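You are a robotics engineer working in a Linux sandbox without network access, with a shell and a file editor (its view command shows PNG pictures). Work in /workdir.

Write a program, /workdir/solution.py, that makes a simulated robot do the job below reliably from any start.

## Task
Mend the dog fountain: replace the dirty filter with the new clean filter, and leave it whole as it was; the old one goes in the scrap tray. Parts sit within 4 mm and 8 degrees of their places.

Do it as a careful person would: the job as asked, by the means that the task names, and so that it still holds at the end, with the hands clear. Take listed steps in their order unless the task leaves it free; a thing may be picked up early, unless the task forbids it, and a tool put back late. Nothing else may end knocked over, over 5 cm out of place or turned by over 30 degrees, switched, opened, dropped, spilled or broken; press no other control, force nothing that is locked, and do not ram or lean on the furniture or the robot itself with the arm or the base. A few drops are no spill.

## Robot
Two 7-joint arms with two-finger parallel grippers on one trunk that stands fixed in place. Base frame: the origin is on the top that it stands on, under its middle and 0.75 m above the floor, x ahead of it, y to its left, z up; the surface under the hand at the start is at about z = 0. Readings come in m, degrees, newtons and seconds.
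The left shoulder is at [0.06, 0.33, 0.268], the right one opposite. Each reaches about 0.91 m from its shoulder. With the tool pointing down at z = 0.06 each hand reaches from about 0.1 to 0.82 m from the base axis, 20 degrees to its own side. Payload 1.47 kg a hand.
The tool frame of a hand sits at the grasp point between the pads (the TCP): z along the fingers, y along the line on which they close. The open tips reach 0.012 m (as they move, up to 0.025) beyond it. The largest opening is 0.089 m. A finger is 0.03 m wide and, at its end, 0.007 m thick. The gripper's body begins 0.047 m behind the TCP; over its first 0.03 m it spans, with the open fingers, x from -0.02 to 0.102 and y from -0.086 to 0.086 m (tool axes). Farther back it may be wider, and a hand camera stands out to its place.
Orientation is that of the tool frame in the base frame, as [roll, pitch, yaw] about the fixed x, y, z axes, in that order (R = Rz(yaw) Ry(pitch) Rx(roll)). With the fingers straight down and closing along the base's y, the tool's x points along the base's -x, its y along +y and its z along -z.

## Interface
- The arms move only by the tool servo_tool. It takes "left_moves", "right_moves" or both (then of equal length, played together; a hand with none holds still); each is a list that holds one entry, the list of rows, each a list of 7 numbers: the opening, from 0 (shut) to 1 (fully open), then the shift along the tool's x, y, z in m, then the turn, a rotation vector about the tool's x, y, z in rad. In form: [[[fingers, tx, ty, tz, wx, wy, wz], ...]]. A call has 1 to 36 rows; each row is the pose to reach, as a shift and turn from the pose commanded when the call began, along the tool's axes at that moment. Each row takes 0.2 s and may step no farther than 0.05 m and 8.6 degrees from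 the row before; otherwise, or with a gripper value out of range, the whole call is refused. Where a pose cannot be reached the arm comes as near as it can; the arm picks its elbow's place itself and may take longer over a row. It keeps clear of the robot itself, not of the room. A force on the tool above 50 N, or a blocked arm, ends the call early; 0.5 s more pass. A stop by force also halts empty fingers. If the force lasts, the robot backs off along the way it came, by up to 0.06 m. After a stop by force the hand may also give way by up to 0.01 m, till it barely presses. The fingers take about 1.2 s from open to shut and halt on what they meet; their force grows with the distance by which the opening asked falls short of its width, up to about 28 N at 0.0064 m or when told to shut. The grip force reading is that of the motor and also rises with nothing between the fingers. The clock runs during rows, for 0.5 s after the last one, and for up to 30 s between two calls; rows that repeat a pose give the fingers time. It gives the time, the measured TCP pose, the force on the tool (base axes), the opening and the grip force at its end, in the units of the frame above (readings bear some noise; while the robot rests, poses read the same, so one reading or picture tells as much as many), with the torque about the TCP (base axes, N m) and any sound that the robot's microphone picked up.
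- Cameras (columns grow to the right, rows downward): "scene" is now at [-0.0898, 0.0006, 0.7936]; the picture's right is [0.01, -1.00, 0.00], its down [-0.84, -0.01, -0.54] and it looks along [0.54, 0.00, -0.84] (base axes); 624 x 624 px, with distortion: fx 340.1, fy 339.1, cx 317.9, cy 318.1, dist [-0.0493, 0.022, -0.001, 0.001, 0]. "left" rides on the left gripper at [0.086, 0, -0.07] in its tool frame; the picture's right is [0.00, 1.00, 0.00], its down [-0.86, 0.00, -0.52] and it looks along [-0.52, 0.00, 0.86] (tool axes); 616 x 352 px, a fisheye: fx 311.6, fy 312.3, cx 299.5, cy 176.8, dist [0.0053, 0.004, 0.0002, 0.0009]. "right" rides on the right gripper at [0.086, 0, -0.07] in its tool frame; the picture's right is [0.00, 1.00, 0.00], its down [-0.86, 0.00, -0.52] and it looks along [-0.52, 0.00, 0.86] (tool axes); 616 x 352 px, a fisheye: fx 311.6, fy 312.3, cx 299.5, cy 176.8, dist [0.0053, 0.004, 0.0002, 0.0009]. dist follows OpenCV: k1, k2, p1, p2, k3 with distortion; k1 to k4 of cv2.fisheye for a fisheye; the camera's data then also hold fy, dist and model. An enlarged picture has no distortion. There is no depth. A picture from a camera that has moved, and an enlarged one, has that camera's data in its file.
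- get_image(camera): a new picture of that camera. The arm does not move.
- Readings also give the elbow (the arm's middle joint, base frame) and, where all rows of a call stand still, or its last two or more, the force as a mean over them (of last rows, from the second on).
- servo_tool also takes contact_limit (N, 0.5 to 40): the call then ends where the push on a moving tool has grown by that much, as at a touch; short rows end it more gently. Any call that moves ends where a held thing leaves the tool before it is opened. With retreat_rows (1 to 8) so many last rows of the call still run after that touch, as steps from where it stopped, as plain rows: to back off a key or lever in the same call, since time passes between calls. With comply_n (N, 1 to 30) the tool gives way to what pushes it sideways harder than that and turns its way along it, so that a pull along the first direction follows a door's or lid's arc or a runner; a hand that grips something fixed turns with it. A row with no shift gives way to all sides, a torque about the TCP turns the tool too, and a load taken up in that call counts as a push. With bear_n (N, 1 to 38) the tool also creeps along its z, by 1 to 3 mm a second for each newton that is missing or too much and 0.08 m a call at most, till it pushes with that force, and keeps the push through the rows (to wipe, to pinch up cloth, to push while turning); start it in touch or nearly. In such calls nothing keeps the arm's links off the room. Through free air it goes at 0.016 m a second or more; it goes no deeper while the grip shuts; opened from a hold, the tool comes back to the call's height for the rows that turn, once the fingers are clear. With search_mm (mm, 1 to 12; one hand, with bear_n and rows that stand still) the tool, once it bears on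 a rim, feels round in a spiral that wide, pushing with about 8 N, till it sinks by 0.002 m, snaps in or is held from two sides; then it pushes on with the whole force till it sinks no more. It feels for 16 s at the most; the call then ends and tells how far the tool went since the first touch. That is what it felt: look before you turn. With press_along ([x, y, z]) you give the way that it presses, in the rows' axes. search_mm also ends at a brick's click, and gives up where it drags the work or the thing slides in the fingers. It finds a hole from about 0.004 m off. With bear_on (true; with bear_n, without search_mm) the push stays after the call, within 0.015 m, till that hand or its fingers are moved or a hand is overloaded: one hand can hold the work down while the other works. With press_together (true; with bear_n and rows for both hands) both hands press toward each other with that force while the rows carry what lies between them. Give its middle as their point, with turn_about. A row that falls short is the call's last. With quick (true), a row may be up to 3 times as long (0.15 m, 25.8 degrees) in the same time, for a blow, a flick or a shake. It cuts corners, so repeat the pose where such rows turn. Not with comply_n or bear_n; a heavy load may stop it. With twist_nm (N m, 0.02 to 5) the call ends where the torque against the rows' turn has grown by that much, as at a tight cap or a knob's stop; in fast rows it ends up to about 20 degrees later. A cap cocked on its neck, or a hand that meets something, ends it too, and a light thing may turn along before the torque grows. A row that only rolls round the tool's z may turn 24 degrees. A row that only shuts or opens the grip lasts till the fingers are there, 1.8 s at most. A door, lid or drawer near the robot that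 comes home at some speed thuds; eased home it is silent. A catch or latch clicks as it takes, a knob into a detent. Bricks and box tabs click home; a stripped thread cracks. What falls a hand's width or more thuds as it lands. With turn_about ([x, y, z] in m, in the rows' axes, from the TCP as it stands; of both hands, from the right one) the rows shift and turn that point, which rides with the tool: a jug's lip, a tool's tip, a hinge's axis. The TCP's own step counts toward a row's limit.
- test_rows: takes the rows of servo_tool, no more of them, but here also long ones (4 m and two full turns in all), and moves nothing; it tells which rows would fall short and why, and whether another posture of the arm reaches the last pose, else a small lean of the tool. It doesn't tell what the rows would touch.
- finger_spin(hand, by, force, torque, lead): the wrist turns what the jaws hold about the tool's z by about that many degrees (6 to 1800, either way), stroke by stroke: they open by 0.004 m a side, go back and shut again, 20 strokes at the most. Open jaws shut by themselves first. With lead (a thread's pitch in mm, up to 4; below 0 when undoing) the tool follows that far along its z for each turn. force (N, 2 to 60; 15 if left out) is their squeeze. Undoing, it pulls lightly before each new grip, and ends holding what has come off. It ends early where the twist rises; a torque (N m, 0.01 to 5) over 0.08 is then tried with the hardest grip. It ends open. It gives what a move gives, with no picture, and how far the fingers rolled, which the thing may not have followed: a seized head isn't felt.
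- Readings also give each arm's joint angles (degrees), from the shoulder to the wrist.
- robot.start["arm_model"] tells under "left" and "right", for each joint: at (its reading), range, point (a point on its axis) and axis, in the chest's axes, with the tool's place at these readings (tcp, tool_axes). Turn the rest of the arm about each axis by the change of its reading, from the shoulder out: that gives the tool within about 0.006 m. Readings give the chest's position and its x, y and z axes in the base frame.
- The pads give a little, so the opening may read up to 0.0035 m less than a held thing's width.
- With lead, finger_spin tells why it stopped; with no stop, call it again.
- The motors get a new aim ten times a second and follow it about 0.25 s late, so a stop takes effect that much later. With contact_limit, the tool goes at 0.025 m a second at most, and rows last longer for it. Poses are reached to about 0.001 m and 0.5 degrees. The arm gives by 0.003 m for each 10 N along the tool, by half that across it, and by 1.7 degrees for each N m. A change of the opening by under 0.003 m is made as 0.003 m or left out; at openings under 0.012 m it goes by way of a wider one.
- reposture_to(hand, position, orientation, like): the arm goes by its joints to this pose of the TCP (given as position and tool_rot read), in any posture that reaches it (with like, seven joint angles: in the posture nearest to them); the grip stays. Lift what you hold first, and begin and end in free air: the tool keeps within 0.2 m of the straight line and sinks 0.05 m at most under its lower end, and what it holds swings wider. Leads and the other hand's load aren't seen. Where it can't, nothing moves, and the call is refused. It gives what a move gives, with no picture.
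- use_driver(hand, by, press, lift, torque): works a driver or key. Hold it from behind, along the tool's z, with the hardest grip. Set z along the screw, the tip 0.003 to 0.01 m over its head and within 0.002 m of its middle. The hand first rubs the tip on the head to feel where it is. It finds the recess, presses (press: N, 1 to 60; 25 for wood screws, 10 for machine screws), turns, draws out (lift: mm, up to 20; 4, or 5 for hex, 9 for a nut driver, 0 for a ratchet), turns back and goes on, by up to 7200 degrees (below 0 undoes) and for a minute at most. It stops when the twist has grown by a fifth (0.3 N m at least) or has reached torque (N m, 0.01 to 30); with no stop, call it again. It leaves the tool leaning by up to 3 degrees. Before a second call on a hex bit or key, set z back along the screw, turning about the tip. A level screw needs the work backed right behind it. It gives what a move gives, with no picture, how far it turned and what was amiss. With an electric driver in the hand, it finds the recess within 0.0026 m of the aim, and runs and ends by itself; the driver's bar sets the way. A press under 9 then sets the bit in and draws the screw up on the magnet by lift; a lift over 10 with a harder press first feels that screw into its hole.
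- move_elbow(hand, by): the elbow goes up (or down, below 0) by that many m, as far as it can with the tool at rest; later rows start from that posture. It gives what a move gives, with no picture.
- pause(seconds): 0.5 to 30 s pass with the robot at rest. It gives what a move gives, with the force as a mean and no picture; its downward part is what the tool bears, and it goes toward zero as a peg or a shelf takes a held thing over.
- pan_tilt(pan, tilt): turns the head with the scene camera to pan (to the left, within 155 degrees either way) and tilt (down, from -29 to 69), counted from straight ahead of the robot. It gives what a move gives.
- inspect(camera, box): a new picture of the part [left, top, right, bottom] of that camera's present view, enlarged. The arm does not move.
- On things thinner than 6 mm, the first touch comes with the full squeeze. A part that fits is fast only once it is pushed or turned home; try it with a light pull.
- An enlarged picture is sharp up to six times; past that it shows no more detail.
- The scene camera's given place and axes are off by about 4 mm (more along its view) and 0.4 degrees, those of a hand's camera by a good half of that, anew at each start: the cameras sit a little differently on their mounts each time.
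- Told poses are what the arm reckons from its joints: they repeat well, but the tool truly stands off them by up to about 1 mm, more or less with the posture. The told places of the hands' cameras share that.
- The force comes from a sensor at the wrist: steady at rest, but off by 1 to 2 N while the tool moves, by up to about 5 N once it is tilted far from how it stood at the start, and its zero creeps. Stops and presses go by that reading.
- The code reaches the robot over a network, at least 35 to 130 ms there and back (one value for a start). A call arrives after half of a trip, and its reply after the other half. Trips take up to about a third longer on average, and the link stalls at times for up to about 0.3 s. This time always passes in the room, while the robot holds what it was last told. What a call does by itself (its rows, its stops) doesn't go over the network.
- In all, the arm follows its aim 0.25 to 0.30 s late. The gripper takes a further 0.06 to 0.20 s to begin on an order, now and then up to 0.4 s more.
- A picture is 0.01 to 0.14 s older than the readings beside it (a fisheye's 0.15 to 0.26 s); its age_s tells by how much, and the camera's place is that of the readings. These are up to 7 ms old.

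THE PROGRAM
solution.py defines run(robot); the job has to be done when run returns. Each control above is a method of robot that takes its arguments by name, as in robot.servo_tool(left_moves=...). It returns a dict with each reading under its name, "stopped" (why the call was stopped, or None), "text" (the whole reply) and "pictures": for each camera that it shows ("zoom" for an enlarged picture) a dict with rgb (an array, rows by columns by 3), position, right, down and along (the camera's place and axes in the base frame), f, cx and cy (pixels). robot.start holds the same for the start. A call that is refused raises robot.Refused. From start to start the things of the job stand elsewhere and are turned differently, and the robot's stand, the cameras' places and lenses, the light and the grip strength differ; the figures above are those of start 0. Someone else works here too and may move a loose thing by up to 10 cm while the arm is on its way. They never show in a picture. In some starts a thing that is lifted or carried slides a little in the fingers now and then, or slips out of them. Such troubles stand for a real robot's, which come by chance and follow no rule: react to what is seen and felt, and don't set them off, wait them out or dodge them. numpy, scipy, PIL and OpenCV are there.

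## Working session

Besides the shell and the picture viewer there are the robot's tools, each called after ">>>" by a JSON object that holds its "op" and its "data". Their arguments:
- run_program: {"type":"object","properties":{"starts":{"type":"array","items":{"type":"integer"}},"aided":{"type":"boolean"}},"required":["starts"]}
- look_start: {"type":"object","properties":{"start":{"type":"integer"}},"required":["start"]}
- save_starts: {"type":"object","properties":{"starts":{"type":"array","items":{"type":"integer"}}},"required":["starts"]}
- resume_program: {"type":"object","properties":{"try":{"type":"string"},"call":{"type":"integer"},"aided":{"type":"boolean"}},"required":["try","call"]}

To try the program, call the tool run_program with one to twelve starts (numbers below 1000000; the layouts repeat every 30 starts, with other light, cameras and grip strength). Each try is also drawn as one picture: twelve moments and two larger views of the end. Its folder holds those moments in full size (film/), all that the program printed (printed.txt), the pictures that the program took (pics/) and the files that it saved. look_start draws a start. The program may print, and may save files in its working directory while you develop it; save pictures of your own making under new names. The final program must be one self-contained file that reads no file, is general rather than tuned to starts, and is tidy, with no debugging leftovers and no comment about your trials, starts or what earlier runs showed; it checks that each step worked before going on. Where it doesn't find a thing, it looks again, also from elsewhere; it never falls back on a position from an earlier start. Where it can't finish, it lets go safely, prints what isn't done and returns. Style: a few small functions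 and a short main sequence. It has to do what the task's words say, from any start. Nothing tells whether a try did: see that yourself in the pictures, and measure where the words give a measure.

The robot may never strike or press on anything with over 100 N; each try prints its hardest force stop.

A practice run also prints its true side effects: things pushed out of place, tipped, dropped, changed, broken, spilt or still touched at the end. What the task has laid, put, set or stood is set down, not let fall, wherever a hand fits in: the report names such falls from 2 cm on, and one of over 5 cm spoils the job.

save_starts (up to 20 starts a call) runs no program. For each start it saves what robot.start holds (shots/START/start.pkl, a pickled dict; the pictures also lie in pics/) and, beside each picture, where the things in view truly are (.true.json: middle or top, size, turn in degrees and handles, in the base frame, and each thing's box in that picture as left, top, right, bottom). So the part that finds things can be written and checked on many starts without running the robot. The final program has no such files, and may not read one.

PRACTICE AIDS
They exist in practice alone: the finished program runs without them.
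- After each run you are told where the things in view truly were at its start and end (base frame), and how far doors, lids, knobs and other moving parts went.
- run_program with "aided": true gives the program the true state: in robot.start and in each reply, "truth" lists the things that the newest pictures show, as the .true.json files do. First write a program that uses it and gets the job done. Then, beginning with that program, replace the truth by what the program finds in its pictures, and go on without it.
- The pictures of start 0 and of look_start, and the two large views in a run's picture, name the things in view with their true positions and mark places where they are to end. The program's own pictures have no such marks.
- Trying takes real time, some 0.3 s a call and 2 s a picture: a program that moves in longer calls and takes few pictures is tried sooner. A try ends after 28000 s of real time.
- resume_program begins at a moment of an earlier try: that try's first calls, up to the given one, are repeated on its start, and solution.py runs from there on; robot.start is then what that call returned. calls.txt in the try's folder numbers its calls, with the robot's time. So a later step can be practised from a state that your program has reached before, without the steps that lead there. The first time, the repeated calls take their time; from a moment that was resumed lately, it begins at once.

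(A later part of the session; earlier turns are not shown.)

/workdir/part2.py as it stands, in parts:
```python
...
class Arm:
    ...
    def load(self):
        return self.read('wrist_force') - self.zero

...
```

```bash
cd /workdir && cat aided2.py; echo ------; cat solution.py
```

```text
import numpy as np, cv2, pickle, re
from scipy.spatial.transform import Rotation as Rot

def attitude(yaw=0.0, lean=0.0):
    return Rot.from_euler('z', yaw, degrees=True) * Rot.from_euler('y', 180 + lean, degrees=True)

UP = np.array([0, 0, 1.0])
LOG = []
class Lost(Exception): pass

class Arm:
    def __init__(s, robot, side):
        s.robot, s.side, s.last = robot, side, robot.start
        s.opening = 1.0
        s.p, s.R = s.measured()
    def read(s, k): return s.last[f'{s.side}_{k}']
    def measured(s):
        return np.array(s.read('position')), Rot.from_euler('xyz', s.read('tool_rot'), degrees=True)
    def move(s, p=None, R=None, width=None, step=0.035, hold=0, quiet=False, **kw):
        if width is not None: s.opening = width / 0.0888
        p = s.p if p is None else np.asarray(p, float)
        R = s.R if R is None else R
        d = s.R.inv().apply(p - s.p); w = (s.R.inv() * R).as_rotvec()
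        n = int(max(1, np.ceil(np.linalg.norm(d) / step), np.ceil(np.degrees(np.linalg.norm(w)) / 8)))
        n = min(n, 36 - hold)
        rows = [[s.opening, *(d * k / n), *(w * k / n)] for k in range(1, n + 1)]
        rows += [rows[-1]] * hold
        s.last = s.robot.servo_tool(**{s.side + '_moves': [[[float(x) for x in r] for r in rows]]}, **kw)
        q, Q = s.measured()
        if s.last['stopped'] and np.linalg.norm(p - s.p) > 1e-6:
            u = (p - s.p) / np.linalg.norm(p - s.p); p = s.p + u * np.dot(q - s.p, u)
        s.p, s.R = p, R
        if np.linalg.norm(s.read('wrist_force')) < 2.8:
            if np.linalg.norm(q - p) > 0.0013: s.p = q
            if (Q * R.inv()).magnitude() > np.radians(0.6): s.R = Q
        if not quiet or 'reach' in s.last['text'] or s.last['stopped'] or 'heard' in s.last['text']: s.say()
        return s.last
    def say(s):
        l, h = s.last, s.side
        extra = [x for x in l['text'].split('\n') if not x.startswith(('time','left_','right_','chest','head pan','left joints','right joints','stopped'))]
        print(round(l['time'],1), h[0], l[h+'_position'], l[h+'_tool_rot'], 'F', l[h+'_wrist_force'], 'w', l[h+'_width'], 'gf', l[h+'_gripper_force'], (l['stopped'] or '')[:70], extra or '')
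    def look(s, tag, name=None):
        r = s.robot.get_image(camera=s.side)
        T = {t['name']: t for t in r['truth']}
        LOG.append(dict(tag=tag, side=s.side, pic=r['pictures'][s.side], truth=T, tool=s.measured()[0], rot=s.read('tool_rot'), width=s.read('width')))
        if name:
            t = T.get(name)
            print('  ', tag, name, t and (t['centre'], t['yaw'], t['tilt'], t['foot_top_z']), 'rel', t and np.round((np.array(t['centre']) - s.measured()[0]) * 1000))
        return T
    def tcp(s, pad, R): return np.asarray(pad) - R.apply([0, 0, 0.0253])

def foot(t): return np.array([*t['centre'][:2], t['foot_top_z'][0]])

# name: grip height of the pad end above the foot, width, lean, offset
G = {'spout head': (0.005, 0.050, 0, 0), 'spout tube': (0.008, 0.024, 0, 0), 'drinking dish': (0.006, 0.032, 0, 0),
     'hair strainer': (0.005, 0.032, 0, 0), 'dirty filter': (0.0175, 0.032, 25, 0.004), 'clean filter': (0.0175, 0.032, 25, 0.004)}

def take(a, name, near, top=0.2):
    gz, w, lean, off = G[name]; R = attitude(0, lean)
    tcp = lambda f: a.tcp(f + UP * gz, R) + R.apply([off, 0, 0])
    a.move([*a.p[:2], max(top, a.p[2])], quiet=True)
    a.move([*tcp(near)[:2], max(top, tcp(near)[2] + 0.07)], R, width=w + 0.02, quiet=True)
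    a.move(tcp(near) + UP * 0.07, R, hold=1, quiet=True)
    for k in range(3):
        f = foot(a.look('above ' + name, name)[name])
        a.move(tcp(f) + UP * 0.03, R, hold=1, quiet=True)
        f2 = foot(a.look('close ' + name, name)[name])
        if np.linalg.norm(f2 - f) < 0.002: break
        print('   MOVED', name, f, f2); near = f2; a.move(tcp(near) + UP * 0.07, R, hold=1, quiet=True)
    a.move(tcp(f), R, step=0.01, hold=1, quiet=True)
    a.move(width=0)
    return a.p - f

def pull(a):
    z0 = a.p[2]; fs = []
    for k in range(24):
        r = a.move(a.p + UP * 0.001, quiet=True); fs.append(round(-a.read('wrist_force')[2]))
        if 'pop' in r['text'] or a.measured()[0][2] > z0 + 0.006: break
    print('   PULL', fs, 'pop' in r['text'])
    a.move(a.p + UP * 0.035, step=0.004, hold=1)

def steady(a, c):
    R = Rot.from_euler('x', 45, degrees=True) * attitude()
    tip = c + [0, -0.07, 0.107]
    a.move(a.tcp(tip + [0, -0.1, 0.1], R), R, width=0, quiet=True)
    a.move(a.tcp(tip + UP * 0.02, R), R, hold=1)
    a.move(a.tcp(tip - UP * 0.01, R), R, step=0.003, contact_limit=3)
    a.move(a.p - UP * 0.005, hold=1)
    a.robot.get_image(camera='scene')

def unsteady(a, home):
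    a.move(a.p + [0, -0.01, 0.04]); a.move(home, attitude(), quiet=True)

def free_spot(a, radius, c, things):
    sh = np.array([0.06, 0.33 if a.side == 'left' else -0.33])
    X = np.stack(np.meshgrid(np.arange(0.166, 0.566, 0.005), c[1] + np.arange(-0.46, 0.46, 0.005)), -1).reshape(-1, 2)
    d = lambda p, Y=X: np.linalg.norm(Y - p[:2], axis=1)
    edge = np.min([0.2, 0.46] - abs(X - c[:2] - [0.03, 0]), axis=1) - radius + 0.03
    tray = np.linalg.norm(np.maximum(abs(X - c[:2] - [0.1, -0.36]) - 0.075, 0), axis=1) - radius
    room = np.min([edge, tray, d(c) - 0.097 - max(radius, 0.06), d(c, X - [0.09, 0]) - 0.115] + [d(p) - r - radius for p, r in things], axis=0)
    score = np.minimum(room, 0.05) - 0.05 * d(c) - 0.03 * d(sh) - (d(sh) < 0.22) - (d(sh) > 0.6)
    k = score.argmax(); spot = np.array([*X[k], 0.006]); things.append((spot, radius))
    print('   SPOT', spot, room[k].round(3)); return spot

def held(a, name):
    T = a.look('held ' + name, name)
    if a.read('width') < G[name][1] - 0.005: raise Lost(name)
    return T

def put(a, name, spot, top=0.2, low=None):
    R = attitude(0, G[name][2])
    a.move([*a.p[:2], max(top, a.p[2])], R, step=0.01)
    T = held(a, name); off = a.p - foot(T[name])
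    if low: off = off + UP * 0.0305
    a.move([*(spot + off)[:2], a.p[2]])
    a.move(spot + off + UP * 0.012, hold=1); held(a, name)
    a.move(spot + off - UP * 0.015, step=0.002, contact_limit=2)
    a.move(width=G[name][1] + 0.02, quiet=True)
    a.move(a.p + UP * 0.07, hold=1, quiet=True)
    a.look('left ' + name, name)

def fit(a, name, axis, seat, low=False, press=False):
    R = attitude(0, G[name][2])
    a.move(a.p + UP * 0.03, R, step=0.01)
    T = held(a, name); off = a.p - foot(T[name]) + UP * 0.0305 * low
    a.move([*a.p[:2], 0.165 + off[2]], R)
    a.move(axis + off + UP * 0.165); a.move(axis + off + UP * 0.156, hold=1, quiet=True)
    T = held(a, name)
    for n in ('drinking dish', 'dog fountain'):
        if n in T and n != name: axis = np.array([*T[n]['centre'][:2], axis[2]])
    off2 = a.measured()[0] - foot(T[name]) + UP * 0.0305 * low
    if np.linalg.norm(off2 - off) > 0.0015: print('   SLID', name, off2 - off); off = off2
    a.move(axis + off + UP * 0.153, hold=1)
    for k in range(4):
        a.move(axis + off + UP * (seat - 0.003), step=0.004, contact_limit=4 + 2 * k)
        if a.measured()[0][2] - off[2] < seat + 0.004: break
    print('   foot at', round(a.measured()[0][2] - off[2], 4), 'seat', seat)
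    if press:
        a.move(hold=12, bear_n=24); a.move(hold=4, bear_n=1)
        print('   foot at', round(a.measured()[0][2] - off[2], 4), 'seat', seat)
    a.move(width=G[name][1] + 0.02, quiet=True)
    a.p, a.R = a.measured()
    a.move([*a.p[:2], max(0.2, a.p[2] + 0.06)], step=0.02, hold=1, quiet=True)
    a.look('fitted ' + name, name)

def job(robot):
    L, Rr = Arm(robot, 'left'), Arm(robot, 'right')
    T = {t['name']: t for t in robot.start['truth']}
    c = foot(T['drinking dish']) * [1, 1, 0]; B = c + UP * 0.006
    homeL, homeR = c + [-0.03, 0.33, 0.27], c + [-0.03, -0.3, 0.27]
    for a, o, home, sg in ((Rr, L, homeL, 1), (L, Rr, homeR, -1)):
        o.move(home, attitude(), quiet=True)
        for yaw, lean in ((0, 0), (-sg * 70, 25), (0, 25)):
            a.move(c + [0.0, 0, 0.24], attitude(yaw, lean), hold=1); a.look('calib')
    things = [(foot(T['clean filter']), 0.055)]
    sd = free_spot(Rr, 0.097, c, things); ss = free_spot(Rr, 0.06, c, things)
    sh = free_spot(L, 0.035, c, things); st = free_spot(L, 0.035, c, things)
    steady(Rr, c)
    take(L, 'spout head', foot(T['spout head']), 0.24); pull(L)
    both = held(L, 'spout head').get('spout tube', {'centre': [0, 0, 1]})['centre'][2] > 0.155
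    print('   BOTH', both)
    put(L, 'spout head', sh, 0.225, low=both)
    if not both:
        take(L, 'spout tube', c + UP * 0.124); pull(L); put(L, 'spout tube', st)
    L.move([*L.p[:2], 0.25], quiet=True); L.move(homeL, quiet=True); unsteady(Rr, homeR)
    take(Rr, 'drinking dish', c + UP * 0.104); put(Rr, 'drinking dish', sd)
    take(Rr, 'hair strainer', c + UP * 0.082); put(Rr, 'hair strainer', ss)
    take(Rr, 'dirty filter', c + UP * 0.056); put(Rr, 'dirty filter', c + [0.1, -0.36, 0.01], 0.21)
    Rr.move([*Rr.p[:2], 0.22], quiet=True); Rr.move(c + [0.01, 0, 0.22], hold=1, quiet=True); Rr.look('empty'); Rr.move(homeR, attitude(), quiet=True)
    take(L, 'clean filter', foot(T['clean filter'])); fit(L, 'clean filter', c, 0.056); L.move(homeL, attitude(), quiet=True)
    take(Rr, 'hair strainer', ss); fit(Rr, 'hair strainer', c, 0.082)
    take(Rr, 'drinking dish', sd); fit(Rr, 'drinking dish', c, 0.104); Rr.move(homeR, quiet=True)
    if not both:
        take(L, 'spout tube', st); fit(L, 'spout tube', c, 0.124, press=True)
        take(L, 'spout head', sh); c2 = c + UP * 0.016; fit(L, 'spout head', c2, 0.154 - 0.016, press=True)
    else:
        take(L, 'spout head', sh + UP * 0.0305); fit(L, 'spout head', c, 0.124, low=True, press=True)
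    L.move(homeL)

def run(robot):
    try: job(robot)
    except Lost as e:
        print('LOST', e); robot.pause(seconds=1)
        for cam in ('scene', 'left', 'right'):
            print([(t['name'], t['centre'], t['tilt']) for t in robot.get_image(camera=cam)['truth'] if t['name'] in G])
    finally:
        pickle.dump(LOG, open('log.pkl', 'wb'))
------
from collections import namedtuple

import cv2
import numpy as np
from scipy import ndimage
from scipy.optimize import least_squares
from scipy.spatial.transform import Rotation as Rot

MM = 0.001
UP = np.array([0.0, 0.0, 1.0])
BOARD = 6 * MM  # top of the work board

# ---------------------------------------------------------------- the parts

# Colour tones, as weights of red, green and blue.
LIGHT, GREEN, YELLOW, RED = np.array([[.33, .34, .33], [-.5, 1, -.5], [.5, .5, -1], [1, -.5, -.5]])


def circle(radius, top, tone, count=48, low=None, at=(0, 0)):
    """Edge points (x, y, low, top, outward normal, tone that rises inward) of a disc or a wall, in mm."""
    turn = (np.arange(count) + 0.5) * 2 * np.pi / count
    low = top if low is None else low
    return [[at[0] + radius * c, at[1] + radius * s, low, top, c, s, *tone] for c, s in zip(np.cos(turn), np.sin(turn))]


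def dots(count, orbit, radius, low, top):
    """Edge points of a ring of dark dots."""
    turn = np.arange(count) * 2 * np.pi / count
    return [edge for c, s in zip(np.cos(turn), np.sin(turn))
            for edge in circle(radius, top, -LIGHT, 6, low, (orbit * c, orbit * s))]


def spokes(count, radii, half, top, tone):
    """Edge points on both sides of radial bars."""
    turn = np.arange(count) * 2 * np.pi / count
    return [[r * c - side * half * s, r * s + side * half * c, top, top, -side * s, side * c, *tone]
            for c, s in zip(np.cos(turn), np.sin(turn)) for r in radii for side in (-1, 1)]


def square(half, top, tone):
    """Edge points of a square."""
    return [[half * c - t * s, half * s + t * c, top, top, c, s, *tone]
            for c, s in ((1, 0), (0, 1), (-1, 0), (0, -1)) for t in np.linspace(-0.8, 0.8, 12) * half]


def filter_edges(tone):
    return circle(55.2, 12.5, tone, 72, low=0) + circle(6.5, 26, -LIGHT, 24) + spokes(6, (30, 38, 46), 1.7, 12.5, LIGHT)


# face: height of the main outline; period: the turn after which the part looks the same.
Part = namedtuple('Part', 'name edges radius face period')
HEAD = Part('spout head', dots(8, 18, 1.65, 22, 23.5) + circle(24.8, 19.5, YELLOW, 24, low=12), 25, 22, 45)
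TUBE = Part('spout tube', circle(12, 30, LIGHT, 40, low=0), 12, 30, 0)
DISH = Part('drinking dish', dots(24, 80, 2.6, 4.5, 5), 97, 5, 15)
STRAINER = Part('hair strainer', circle(59.5, 4, GREEN, 72, low=0) + circle(6.5, 20, -LIGHT, 24)
                + spokes(12, (44.5, 55.5), 1, 4, GREEN), 60, 4, 30)
DIRTY = Part('dirty filter', filter_edges(YELLOW), 55, 12.5, 60)
CLEAN = Part('clean filter', filter_edges(LIGHT), 55, 12.5, 60)
BOWL = Part('dog fountain', circle(91.7, 97.5, LIGHT, 96), 92, 97.5, 0)
TRAY = Part('scrap tray', square(75, 24, RED), 106, 24, 90)

# ---------------------------------------------------------------- seeing

# foot: middle of the underside; turn: rotation; match: share of the part's edges that the picture bears out.
Pose = namedtuple('Pose', 'foot turn match')


class View:
    """A picture and the camera that took it."""

    def __init__(self, picture, shift=0.0, turn=Rot.identity()):
        self.picture, self.rgb = picture, picture['rgb'].astype(np.float32)
        self.eye = picture['position'] + shift
        self.axes = turn.apply([picture['right'], picture['down'], picture['along']])

    def pixels(self, points):
        """Where points of the base frame lie in the picture."""
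        lens, k = self.picture, self.picture['dist']
        x, y, z = np.moveaxis((points - self.eye) @ self.axes.T, -1, 0)
        off_axis = np.hypot(x, y) + 1e-12
        angle = np.arctan2(off_axis, z)
        if lens['model'] == 'fisheye':
            scale = angle * np.polyval([*k[::-1], 1], angle ** 2) / off_axis
            x, y = x * scale, y * scale
        else:
            x, y = np.array([x, y]) * np.tan(np.minimum(angle, 1.1)) / off_axis
            rr = x * x + y * y
            scale = np.polyval([k[4], k[1], k[0], 1], rr) + 2 * (k[2] * y + k[3] * x)
            x, y = x * scale + k[3] * rr, y * scale + k[2] * rr
        return np.stack([lens['f'] * x + lens['cx'], lens['fy'] * y + lens['cy']], -1)

    def colours(self, pixels):
        """The colours at a 2-d array of pixel places; outside the picture there are no edges."""
        return cv2.remap(self.rgb, pixels.astype(np.float32), None, cv2.INTER_LINEAR, borderValue=(np.nan,) * 3)

    def from_above(self, centre, cells, step):
        """The level plane round centre as a square picture, with the points that it shows."""
        line = np.arange(-cells, cells + 1) * step
        points = centre + np.stack(np.meshgrid(line, line, 0.0, indexing='ij'), -1)[:, :, 0]
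        return self.colours(self.pixels(points)), points


def yawed(degrees):
    return Rot.from_euler('z', degrees, degrees=True)


def guesses(view, part, near, span, count=3):
    """The level poses within span of near, and as high, at which the part's outline matches best."""
    edges = np.array([edge for edge in part.edges if abs(edge[3] - part.face) < 4])
    step = float(np.clip(part.radius / 35, 1, 1.5))
    cells, border = int(span / MM / step), int(part.radius / step) + 2
    image, points = view.from_above(near + UP * part.face * MM, cells + border, step * MM)
    image = cv2.GaussianBlur(image, None, 0.9)
    tones, tone_of = np.unique(edges[:, 6:], axis=0, return_inverse=True)
    slopes = np.array([np.gradient(image @ tone) / (image.mean(-1) + 30) for tone in tones], np.float32)
    slopes = np.nan_to_num(slopes / (np.linalg.norm(slopes, axis=1, keepdims=True) + 0.02))
    yaws = np.linspace(-0.5, 0.5, int(np.radians(part.period) * part.radius / step / 2) + 2)[1:] * part.period
    size = 2 * cells + 1
    scores = np.zeros((len(yaws), size, size), np.float32)
    for score, yaw in zip(scores, yaws):
        turn = yawed(yaw).as_matrix()[:2, :2].T
        corners = np.rint(edges[:, :2] @ turn / step).astype(int) + border
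        for (i, j), (nx, ny), slope in zip(corners, (edges[:, 4:6] @ turn).tolist(), tone_of.ravel()):
            score -= nx * slopes[slope, 0, i:i + size, j:j + size] + ny * slopes[slope, 1, i:i + size, j:j + size]
    best = scores.max(0)
    peaks = np.argwhere(best == ndimage.maximum_filter(best, 7))
    peaks = peaks[np.argsort(-best[tuple(peaks.T)])[:count]]
    return [Pose(points[i + border, j + border] - UP * part.face * MM, yawed(yaws[scores[:, i, j].argmax()]), 0)
            for i, j in peaks]


def edge_offsets(view, pixels, normals, tones, reach):
    """How far along each normal the edge of that tone lies, in pixels, and how clear it is (0 to 1)."""
    along = np.arange(-reach - 1.5, reach + 1.6, 0.5)
    colours = view.colours(pixels[:, None] + along[:, None] * normals[:, None])
    level = np.einsum('nsc,nc->ns', colours, tones)
    fall = np.nan_to_num((level[:, :-4] - level[:, 4:]) / (colours.mean((1, 2))[:, None] + 30))
    along = along[2:-2]
    best = 1 + np.argmax((np.cbrt(fall) * (1 - 0.3 * (along / reach) ** 2))[:, 1:-1], axis=1)
    before, peak, after = (fall[np.arange(len(best)), best + k] for k in (-1, 0, 1))
    offsets = along[best] + 0.25 * np.clip((after - before) / np.maximum(2 * peak - before - after, 1e-6), -2, 2)
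    return offsets, np.clip(peak / 0.04 - 0.3, 0, 1)


def fitted(view, part, pose, free='xyzc', reaches=(5, 3, 2, 1.5)):
    """The pose refined on the part's edges. free names what may change: x, y, z and the turns a, b, c about them."""
    edges = np.array(part.edges)
    axes = np.eye(6)[['xyzabc'.index(name) for name in free]]
    foot, turn = pose.foot, pose.turn
    for reach in reaches:
        eye = turn.inv().apply(view.eye - foot) / MM
        facing = ((eye[:2] - edges[:, :2]) * edges[:, 4:6]).sum(1) > 0
        points = np.c_[edges[:, :2], np.where(facing, edges[:, 2], edges[:, 3])] * MM

        def moved(change):
            change = change @ axes
            return foot + change[:3] * MM, Rot.from_rotvec(change[3:], degrees=True) * turn

        def drawn(change, aside=0.0):
            place, rotation = moved(change)
            return view.pixels(place + rotation.apply(points + aside))

        still = np.zeros(len(free))
        pixels = drawn(still)
        tangents = drawn(still, np.c_[-edges[:, 5], edges[:, 4], np.zeros(len(edges))] * 1e-5) - pixels
        normals = tangents[:, ::-1] * [-1, 1] / np.linalg.norm(tangents, axis=1, keepdims=True)
        offsets, clear = edge_offsets(view, pixels, normals, edges[:, 6:], reach)
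        gaps = lambda change: ((drawn(change) - pixels) * normals).sum(1) - offsets
        change = least_squares(lambda c: np.r_[clear * gaps(c), 0.05 * c], still, loss='cauchy', f_scale=reach / 6,
                               max_nfev=12).x
        match = np.mean(clear * (abs(gaps(change)) < 0.9))
        foot, turn = moved(change)
    return Pose(foot, turn, match)


def locate(view, part, near, span, free='xyzc'):
    """The best pose of a part that rests within span of near."""
    return max((fitted(view, part, guess, free) for guess in guesses(view, part, near, span)), key=lambda p: p.match)

import numpy as np, cv2, pickle, re
from scipy.spatial.transform import Rotation as Rot

def attitude(yaw=0.0, lean=0.0):
    return Rot.from_euler('z', yaw, degrees=True) * Rot.from_euler('y', 180 + lean, degrees=True)

UP = np.array([0, 0, 1.0])
LOG = []
class Lost(Exception): pass

class Arm:
    def __init__(s, robot, side):
        s.robot, s.side, s.last = robot, side, robot.start
        s.opening = 1.0
        s.p, s.R = s.measured()
    def read(s, k): return s.last[f'{s.side}_{k}']
    def measured(s):
        return np.array(s.read('position')), Rot.from_euler('xyz', s.read('tool_rot'), degrees=True)
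    def move(s, p=None, R=None, width=None, step=0.035, hold=0, quiet=False, **kw):
        if width is not None: s.opening = width / 0.0888
        p = s.p if p is None else np.asarray(p, float)
        R = s.R if R is None else R
        d = s.R.inv().apply(p - s.p); w = (s.R.inv() * R).as_rotvec()
        n = int(max(1, np.ceil(np.linalg.norm(d) / step), np.ceil(np.degrees(np.linalg.norm(w)) / 8)))
        n = min(n, 36 - hold)
        rows = [[s.opening, *(d * k / n), *(w * k / n)] for k in range(1, n + 1)]
        rows += [rows[-1]] * hold
        s.last = s.robot.servo_tool(**{s.side + '_moves': [[[float(x) for x in r] for r in rows]]}, **kw)
        q, Q = s.measured()
        if s.last['stopped'] and np.linalg.norm(p - s.p) > 1e-6:
            u = (p - s.p) / np.linalg.norm(p - s.p); p = s.p + u * np.dot(q - s.p, u)
        s.p, s.R = p, R
        if np.linalg.norm(s.read('wrist_force')) < 2.8:
            if np.linalg.norm(q - p) > 0.0013: s.p = q
            if (Q * R.inv()).magnitude() > np.radians(0.6): s.R = Q
        if not quiet or 'reach' in s.last['text'] or 'heard' in s.last['text']: s.say()
        return s.last
    def say(s):
        l, h = s.last, s.side
        extra = [x for x in l['text'].split('\n') if not x.startswith(('time','left_','right_','chest','head pan','left joints','right joints','stopped'))]
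        print(round(l['time'],1), h[0], l[h+'_position'], l[h+'_tool_rot'], 'F', l[h+'_wrist_force'], 'w', l[h+'_width'], 'gf', l[h+'_gripper_force'], (l['stopped'] or '')[:70], extra or '')
    def look(s, tag, name=None):
        r = s.robot.get_image(camera=s.side)
        T = {t['name']: t for t in r['truth']}
        LOG.append(dict(tag=tag, side=s.side, pic=r['pictures'][s.side], truth=T, tool=s.measured()[0], rot=s.read('tool_rot'), width=s.read('width')))
        if name:
            t = T.get(name)
            print('  ', tag, name, t and (t['centre'], t['yaw'], t['tilt'], t['foot_top_z']), 'rel', t and np.round((np.array(t['centre']) - s.measured()[0]) * 1000))
        return T
    def tcp(s, pad, R): return np.asarray(pad) - R.apply([0, 0, 0.0253])

def foot(t): return np.array([*t['centre'][:2], t['foot_top_z'][0]])

# name: grip height of the pad end above the foot, width, lean, offset
G = {'spout head': (0.005, 0.050, 0, 0), 'spout tube': (0.008, 0.024, 0, 0), 'drinking dish': (0.006, 0.032, 0, 0),
     'hair strainer': (0.005, 0.032, 0, 0), 'dirty filter': (0.0175, 0.032, 25, 0.004), 'clean filter': (0.0175, 0.032, 25, 0.004)}

def take(a, name, near, top=0.2):
    gz, w, lean, off = G[name]; R = attitude(0, lean)
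    tcp = lambda f: a.tcp(f + UP * gz, R) + R.apply([off, 0, 0])
    a.move([*a.p[:2], max(top, a.p[2])], quiet=True)
    a.move([*tcp(near)[:2], max(top, tcp(near)[2] + 0.07)], R, width=w + 0.02, quiet=True)
    a.move(tcp(near) + UP * 0.07, R, hold=1, quiet=True)
    for k in range(3):
        f = foot(a.look('above ' + name, name)[name])
        a.move(tcp(f) + UP * 0.03, R, hold=1, quiet=True)
        f2 = foot(a.look('close ' + name, name)[name])
        if np.linalg.norm(f2 - f) < 0.002: break
        print('   MOVED', name, f, f2); near = f2; a.move(tcp(near) + UP * 0.07, R, hold=1, quiet=True)
    a.move(tcp(f), R, step=0.01, hold=1, quiet=True)
    a.move(width=0)
    return a.p - f

def pull(a):
    z0 = a.p[2]; fs = []
    for k in range(24):
        r = a.move(a.p + UP * 0.001, quiet=True); fs.append(round(-a.read('wrist_force')[2]))
        if 'pop' in r['text'] or a.measured()[0][2] > z0 + 0.006: break
    print('   PULL', fs, 'pop' in r['text'])
    a.move(a.p + UP * 0.035, step=0.004, hold=1)

def steady(a, c):
    R = Rot.from_euler('x', 45, degrees=True) * attitude()
    tip = c + [0, -0.07, 0.107]
    a.move(a.tcp(tip + [0, -0.1, 0.1], R), R, width=0, quiet=True)
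    a.move(a.tcp(tip + UP * 0.02, R), R, hold=1)
    a.move(a.tcp(tip - UP * 0.01, R), R, step=0.003, contact_limit=3)
    a.move(a.p - UP * 0.005, hold=1)
    a.robot.get_image(camera='scene')

def unsteady(a, home):
    a.move(a.p + [0, -0.01, 0.04]); a.move(home, attitude(), quiet=True)

def free_spot(a, radius, c, things):
    sh = np.array([0.06, 0.33 if a.side == 'left' else -0.33])
    X = np.stack(np.meshgrid(np.arange(0.166, 0.566, 0.005), c[1] + np.arange(-0.46, 0.46, 0.005)), -1).reshape(-1, 2)
    d = lambda p, Y=X: np.linalg.norm(Y - p[:2], axis=1)
    edge = np.min([0.2, 0.46] - abs(X - c[:2] - [0.03, 0]), axis=1) - radius + 0.03
    tray = np.linalg.norm(np.maximum(abs(X - c[:2] - [0.1, -0.36]) - 0.075, 0), axis=1) - radius
    room = np.min([edge, tray, d(c) - 0.097 - max(radius, 0.06), d(c, X - [0.09, 0]) - 0.115] + [d(p) - r - radius for p, r in things], axis=0)
    score = np.minimum(room, 0.05) - 0.05 * d(c) - 0.03 * d(sh) - (d(sh) < 0.22) - (d(sh) > 0.6)
    k = score.argmax(); spot = np.array([*X[k], 0.006]); things.append((spot, radius))
    print('   SPOT', spot, room[k].round(3)); return spot

def held(a, name):
    T = a.look('held ' + name, name)
    if a.read('width') < G[name][1] - 0.005: raise Lost(name)
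    return T

def put(a, name, spot, top=0.2, low=None):
    R = attitude(0, G[name][2])
    a.move([*a.p[:2], max(top, a.p[2])], R, step=0.01)
    T = held(a, name); off = a.p - foot(T[name])
    if low: off = off + UP * 0.0305
    a.move([*(spot + off)[:2], a.p[2]])
    a.move(spot + off + UP * 0.012, hold=1); held(a, name)
    a.move(spot + off - UP * 0.015, step=0.002, contact_limit=2)
    a.move(width=G[name][1] + 0.02, quiet=True)
    a.move(a.p + UP * 0.07, hold=1, quiet=True)
    a.look('left ' + name, name)

def fit(a, name, axis, seat, low=False, press=False):
    R = attitude(0, G[name][2])
    a.move(a.p + UP * 0.03, R, step=0.01)
    T = held(a, name); off = a.p - foot(T[name]) + UP * 0.0305 * low
    a.move([*a.p[:2], 0.165 + off[2]], R)
    a.move(axis + off + UP * 0.165); a.move(axis + off + UP * 0.156, hold=1, quiet=True)
    T = held(a, name)
    for n in ('drinking dish', 'dog fountain'):
        if n in T and n != name: axis = np.array([*T[n]['centre'][:2], axis[2]])
    off2 = a.measured()[0] - foot(T[name]) + UP * 0.0305 * low
    if np.linalg.norm(off2 - off) > 0.0015: print('   SLID', name, off2 - off); off = off2
    a.move(axis + off + UP * 0.153, hold=1)
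    for k in range(4):
        a.move(axis + off + UP * (seat - 0.003), step=0.004, contact_limit=4 + 2 * k)
        if a.measured()[0][2] - off[2] < seat + 0.004: break
    print('   foot at', round(a.measured()[0][2] - off[2], 4), 'seat', seat)
    if press:
        a.move(hold=12, bear_n=24); a.move(hold=4, bear_n=1)
        print('   foot at', round(a.measured()[0][2] - off[2], 4), 'seat', seat)
    a.move(width=G[name][1] + 0.02, quiet=True)
    a.p, a.R = a.measured()
    a.move([*a.p[:2], max(0.2, a.p[2] + 0.06)], step=0.02, hold=1, quiet=True)
    a.look('fitted ' + name, name)


DOTS = Part('spout head', dots(8, 18, 1.65, 22, 23.5), 25, 22, 45)
np.set_printoptions(linewidth=200,suppress=True,precision=2)
def rel(a, tag, z):
    r = a.robot.get_image(camera=a.side); v = View(r['pictures'][a.side]); T = {t['name']: t for t in r['truth']}
    p, R = a.measured()
    d = max((locate(v, DISH, C0 + UP * zz, 0.02) for zz in (0.098, 0.104, 0.11)), key=lambda p: p.match)
    h = max((locate(v, DOTS, C0 + UP * (z + zz), 0.02, 'xyzabc') for zz in (-0.006, 0, 0.006)), key=lambda p: p.match)
    print(tag, 'dish', d.foot * 1000, round(d.match, 2), 'tilt', h.turn.as_rotvec(degrees=True), round(h.match, 2), 'head-dish', (h.foot - d.foot) * 1000, [(T[n]['centre'], T[n]['tilt']) for n in ('spout head', 'spout tube') if n in T])
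    return d, h
def drive(a, sign, limit, null=True, stop=None):
    z0 = a.measured()[0][2]; log = []
    for k in range(36):
        F = np.array(a.read('wrist_force'))
        if -sign * F[2] > limit: break
        a.p = a.p + [F[0] / 5000 * null, F[1] / 5000 * null, sign * 0.001]
        d = a.R.inv().apply([F[0] / 5000 * null, F[1] / 5000 * null, sign * 0.001])
        a.last = r = a.robot.servo_tool(**{a.side + '_moves': [[[0.0, *map(float, d), 0.0, 0.0, 0.0]]]})
        heard = re.findall('heard: (.*)', r['text'])
        log.append(f"{(a.measured()[0][2] - z0) * 1000:.1f}:{'/'.join(str(round(x)) for x in a.read('wrist_force'))}{heard or ''}")
        if stop and (heard or a.measured()[0][2] - z0 > 0.008): break
    print('  DRIVE', sign, ' '.join(log))
def ease(a):
    for k in range(4):
        F = np.array(a.read('wrist_force'))
        if np.linalg.norm(F) < 1.5: break
        a.move(a.p + F / [5000, 5000, 3500], quiet=True)
def job(robot):
    global C0
    L, Rr = Arm(robot, 'left'), Arm(robot, 'right')
    T = {t['name']: t for t in robot.start['truth']}
    C0 = c = foot(T['drinking dish']) * [1, 1, 0]
    Rr.move(c + [-0.03, -0.3, 0.27], attitude(), quiet=True)
    steady(Rr, c)
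    for mode, off in (('B', (0, 0)), ('A', (0, 0)), ('B', (1.0, 0.6)), ('A', (1.2, 0))):
        print('=====', mode, off)
        L.move(c + UP * 0.24, attitude(), width=0.07, hold=1, quiet=True); L.move(c + UP * 0.1853, step=0.01, hold=1, quiet=True)
        d0, h0 = rel(L, 'before', 0.1545)
        if abs(h0.foot[2] - d0.foot[2] - 0.051) > 0.004: return
        L.move(width=0, quiet=True); drive(L, 1, 30, stop=True); ease(L)
        L.move([*L.p[:2], 0.2073], hold=1, step=0.005, quiet=True)
        d, h = rel(L, 'hover', 0.1765)
        base = L.measured()[0] + ((d.foot - h.foot) - (d0.foot - h0.foot)) * [1, 1, 0] + [off[0] / 1000, off[1] / 1000, 0]; base[2] = 0.1853 + 0.013
        L.move(base, hold=1, quiet=True); L.move(base - UP * 0.009, step=0.001, contact_limit=2, quiet=True)
        rel(L, 'touch', 0.1635)
        if mode == 'A':
            drive(L, -1, 24); rel(L, 'pushed', 0.158); ease(L)
        else:
            drive(L, -1, 4); ease(L)
        L.move(width=0.07, quiet=True); L.p, L.R = L.measured()
        L.move([*L.p[:2], 0.22], hold=1, quiet=True); rel(L, 'released', 0.16)
        L.move(width=0, quiet=True); L.move([*L.p[:2], 0.195], step=0.003, contact_limit=2, quiet=True)
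        drive(L, -1, 32); ease(L); L.p, L.R = L.measured()
        L.move([*L.p[:2], 0.22], hold=1, quiet=True); L.move(width=0.07, quiet=True); rel(L, 'pressed', 0.156)

def run(robot):
    job(robot)
```

View /workdir/start0/pics/000_scene.png

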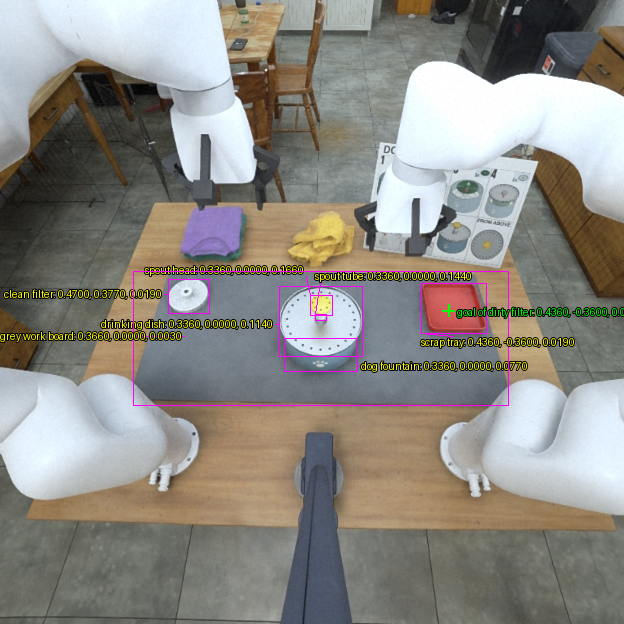

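```bash
cd /workdir && ls runs | tail -20; ls runs/012_start0; cat show.py; cat mont.py; cat evalheld.py; cat evalstart.py; python -c "
import json;d=json.load(open('shots/0/pics/000_scene.true.json'));print(json.dumps(d)[:3000])"
```

```text
009_start4
010_start4
011_start4
012_start1
012_start10
012_start11
012_start14
012_start18
012_start2
012_start3
012_start5
012_start6
012_start7
012_start8
012_start9
013_start11
013_start6
014_start11
014_start18
014_start6
import sys, pickle, numpy as np, cv2
from PIL import Image, ImageDraw
def sheet(ims, labels, cols, out):
    w=max(i.shape[1] for i in ims); h=max(i.shape[0] for i in ims)
    M=Image.new('RGB',(w*cols,h*((len(ims)+cols-1)//cols)))
    for k,(a,l) in enumerate(zip(ims,labels)):
        im=Image.fromarray(np.ascontiguousarray(a)).convert('RGB'); ImageDraw.Draw(im).text((3,3),str(l),fill=(255,0,255)); M.paste(im,(w*(k%cols),h*(k//cols)))
    M.save(out)
if __name__=='__main__':
    L=pickle.load(open(f'runs/{sys.argv[1]}/log.pkl','rb'))
    idx=[int(x) for x in sys.argv[2:]]
    sheet([L[i]['pic']['rgb'] for i in idx],[f"{i} {L[i]['tag']}" for i in idx],3,'pics/v.png')
import sys
from PIL import Image, ImageDraw
out, cols = sys.argv[1], int(sys.argv[2])
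ims=[Image.open(f).convert('RGB') for f in sys.argv[3:]]
w=max(i.width for i in ims); h=max(i.height for i in ims)
M=Image.new('RGB',(w*cols,h*((len(ims)+cols-1)//cols)))
for k,im in enumerate(ims):
    ImageDraw.Draw(im).text((3,3),'/'.join(sys.argv[3+k].split('/')[-3:]),fill=(255,0,255))
    M.paste(im,(w*(k%cols),h*(k//cols)))
M.save(out)
import pickle, glob, sys, time
from main import *
from show import sheet
np.set_printoptions(linewidth=200,suppress=True,precision=2)
C=pickle.load(open('calib_db.pkl','rb'))
PARTS={p.name:p for p in (HEAD,TUBE,DISH,STRAINER,DIRTY,CLEAN,TRAY)}; PARTS['dog fountain']=BOWL
def view(f,e):
    x=C.get((f,e['side']),np.zeros(6)); T=Rot.from_euler('xyz',e['rot'],degrees=True)
    return View(e['pic'],T.apply(x[:3]/1000),Rot.from_rotvec(T.apply(x[3:6]),degrees=True))
def tfoot(t): return np.array([*t['centre'][:2],t['foot_top_z'][0]])
def draw(v,part,pose):
    im=v.lens['rgb'].copy(); E=np.array(part.edges); eye=pose.turn.inv().apply(v.eye-pose.foot)/MM
    facing=((eye[:2]-E[:,:2])*E[:,4:6]).sum(1)>0
    for u in v.pixels(pose.foot+pose.turn.apply(np.c_[E[:,:2],np.where(facing,E[:,2],E[:,3])]*MM)):
        if np.all(np.isfinite(u)) and abs(u).max()<2000: cv2.circle(im,(int(round(u[0])),int(round(u[1]))),1,(255,0,255),-1)
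    return im
if __name__=='__main__':
  R={}; bad=[]
  for f in sorted(glob.glob('runs/012*/log.pkl')):
    L=pickle.load(open(f,'rb'))
    for i,e in enumerate(L):
        name=e['tag'][5:]
        if not e['tag'].startswith('held') or name=='spout tube' or e['width']<0.02 or name not in e['truth']: continue
        part=PARTS[name]; t=e['truth'][name]; v=view(f,e); t0=time.time()
        g=np.array(t['centre'])-UP*t['size'][2]/2
        p=in_fingers(v,part,Pose(g+[0.001,0.0005,0.004],turned('z',t['yaw']+1)))
        c=p.foot+p.turn.apply(UP)*t['size'][2]/2
        err=[*(c-t['centre'])*1000,tilt_of(p.turn)-t['tilt'],p.match,time.time()-t0,t['tilt']]
        R.setdefault(name,[]).append(err)
        if np.abs(err[:3]).max()>2 or abs(err[3])>2 or p.match<0.4: bad.append((draw(v,part,p),f'{f[9:-8]} {i} {np.array(err)}'))
  for k,r in R.items():
    r=np.array(r); print(k,len(r),'med',np.median(r,0),'sd',r.std(0)[:4],'minmatch',np.sort(r[:,4])[:3],'maxtilt',r[:,6].max())
  print(len(bad))
  if bad: sheet([b[0] for b in bad[:9]],[b[1] for b in bad[:9]],3,'pics/v.png')
from evalvis import *
for s in range(30):
    st=pickle.load(open(f'shots/{s}/start.pkl','rb'))
    import json
    T={}
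    for fn in glob.glob(f'shots/{s}/pics/*.true.json'):
        j=json.load(open(fn)); j=j if isinstance(j,list) else [x for x in j.values() if isinstance(x,list)][0]
        for t in j: T[t['name']]=t
    row=[]; T['scrap tray']={'centre':np.array(T['drinking dish']['centre'])+[0.1,-0.36,0]}
    for part,z in ((HEAD,0.1545),(DISH,0.104),(CLEAN,0.006),(TRAY,0.006)):
        for cam in ('scene','left','right'):
            if part is DISH and cam=='scene' or part in (CLEAN,TRAY) and cam!='scene': continue
            v=View(st['pictures'][cam]); t0=time.time()
            p=locate(v,part,np.array([0.36,0,z]),0.5 if part in (CLEAN,TRAY) else 0.25,'xyc')
            row.append(f"{part.name.split()[1][:4]}/{cam[0]} {np.linalg.norm(p.foot[:2]-T[part.name]['centre'][:2])*1000:3.0f} {p.match:.2f}")
    print(s,' | '.join(row),round(time.time()-t0,1))
{"time_s": 0.0, "things": [{"name": "clean filter", "centre": [0.47, 0.377, 0.019], "size": [0.11, 0.11, 0.026], "yaw": 171.0, "tilt": 0, "foot_top_z": [0.006, 0.032], "box": [168, 279, 209, 313]}, {"name": "drinking dish", "centre": [0.336, 0.0, 0.114], "size": [0.194, 0.194, 0.02], "yaw": -90.0, "tilt": 0, "foot_top_z": [0.104, 0.124], "box": [279, 286, 362, 356]}, {"name": "spout tube", "centre": [0.336, 0.0, 0.144], "size": [0.024, 0.024, 0.04], "yaw": -90.0, "tilt": 0, "foot_top_z": [0.124, 0.164], "box": [315, 314, 326, 320]}, {"name": "spout head", "centre": [0.336, 0.0, 0.166], "size": [0.05, 0.05, 0.023], "yaw": -90.0, "tilt": 0, "foot_top_z": [0.155, 0.178], "box": [310, 295, 332, 315]}, {"name": "fountain scrap", "top": [0.436, -0.36, 0.01], "size": [0.144, 0.144], "yaw": -90.0}, {"name": "dog fountain", "centre": [0.336, 0.0, 0.077], "size": [0.184, 0.184, 0.142], "yaw": -90.0, "tilt": 0, "foot_top_z": [0.006, 0.148], "box":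 [284, 338, 357, 371]}, {"name": "grey work board", "centre": [0.366, 0.0, 0.003], "size": [0.92, 0.4, 0.006], "yaw": -90.0, "tilt": 0, "foot_top_z": [0.0, 0.006], "box": [133, 271, 508, 405]}, {"name": "scrap tray", "centre": [0.436, -0.36, 0.019], "size": [0.15, 0.15, 0.025], "yaw": -90.0, "tilt": 0, "foot_top_z": [0.006, 0.031], "box": [421, 283, 486, 333]}]}ls: cannot access 'runs/012_start0': No such file or directory
```

```bash
cd /workdir && python - <<'E'
import pickle
L=pickle.load(open('runs/012_start6/log.pkl','rb'))
print([(i,e['tag'],e['side'][0]) for i,e in enumerate(L)])
E
ls pics | head -50
```

```text
[(0, 'calib', 'r'), (1, 'calib', 'r'), (2, 'calib', 'r'), (3, 'calib', 'l'), (4, 'calib', 'l'), (5, 'calib', 'l'), (6, 'above spout head', 'l'), (7, 'close spout head', 'l'), (8, 'held spout head', 'l'), (9, 'held spout head', 'l'), (10, 'held spout head', 'l'), (11, 'left spout head', 'l'), (12, 'above spout tube', 'l'), (13, 'close spout tube', 'l'), (14, 'held spout tube', 'l'), (15, 'held spout tube', 'l'), (16, 'left spout tube', 'l'), (17, 'above drinking dish', 'r'), (18, 'close drinking dish', 'r'), (19, 'held drinking dish', 'r'), (20, 'held drinking dish', 'r'), (21, 'left drinking dish', 'r'), (22, 'above hair strainer', 'r'), (23, 'close hair strainer', 'r'), (24, 'held hair strainer', 'r'), (25, 'held hair strainer', 'r'), (26, 'left hair strainer', 'r'), (27, 'above dirty filter', 'r'), (28, 'close dirty filter', 'r'), (29, 'held dirty filter', 'r'), (30, 'held dirty filter', 'r'), (31, 'left dirty filter', 'r'), (32, 'empty', 'r'), (33, 'above clean filter', 'l'), (34, 'close clean filter', 'l'), (35, 'held clean filter', 'l'), (36, 'held clean filter', 'l'), (37, 'fitted clean filter', 'l'), (38, 'above hair strainer', 'r'), (39, 'close hair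 strainer', 'r'), (40, 'held hair strainer', 'r'), (41, 'held hair strainer', 'r'), (42, 'fitted hair strainer', 'r'), (43, 'above drinking dish', 'r'), (44, 'close drinking dish', 'r'), (45, 'held drinking dish', 'r')]
a.png
bad_dish_d.png
bad_filter_c.png
bad_filter_d.png
bad_head_s.png
bad_strainer_h.png
bad_tray_s.png
bad_tube_s.png
m0.png
m12.png
m18.png
m6.png
v.png
```

```bash
cd /workdir && python show.py 012_start6 1 6 7 8 12 14 17 19 22 24 27 29 32 35 37
```

```text
(no output)
```

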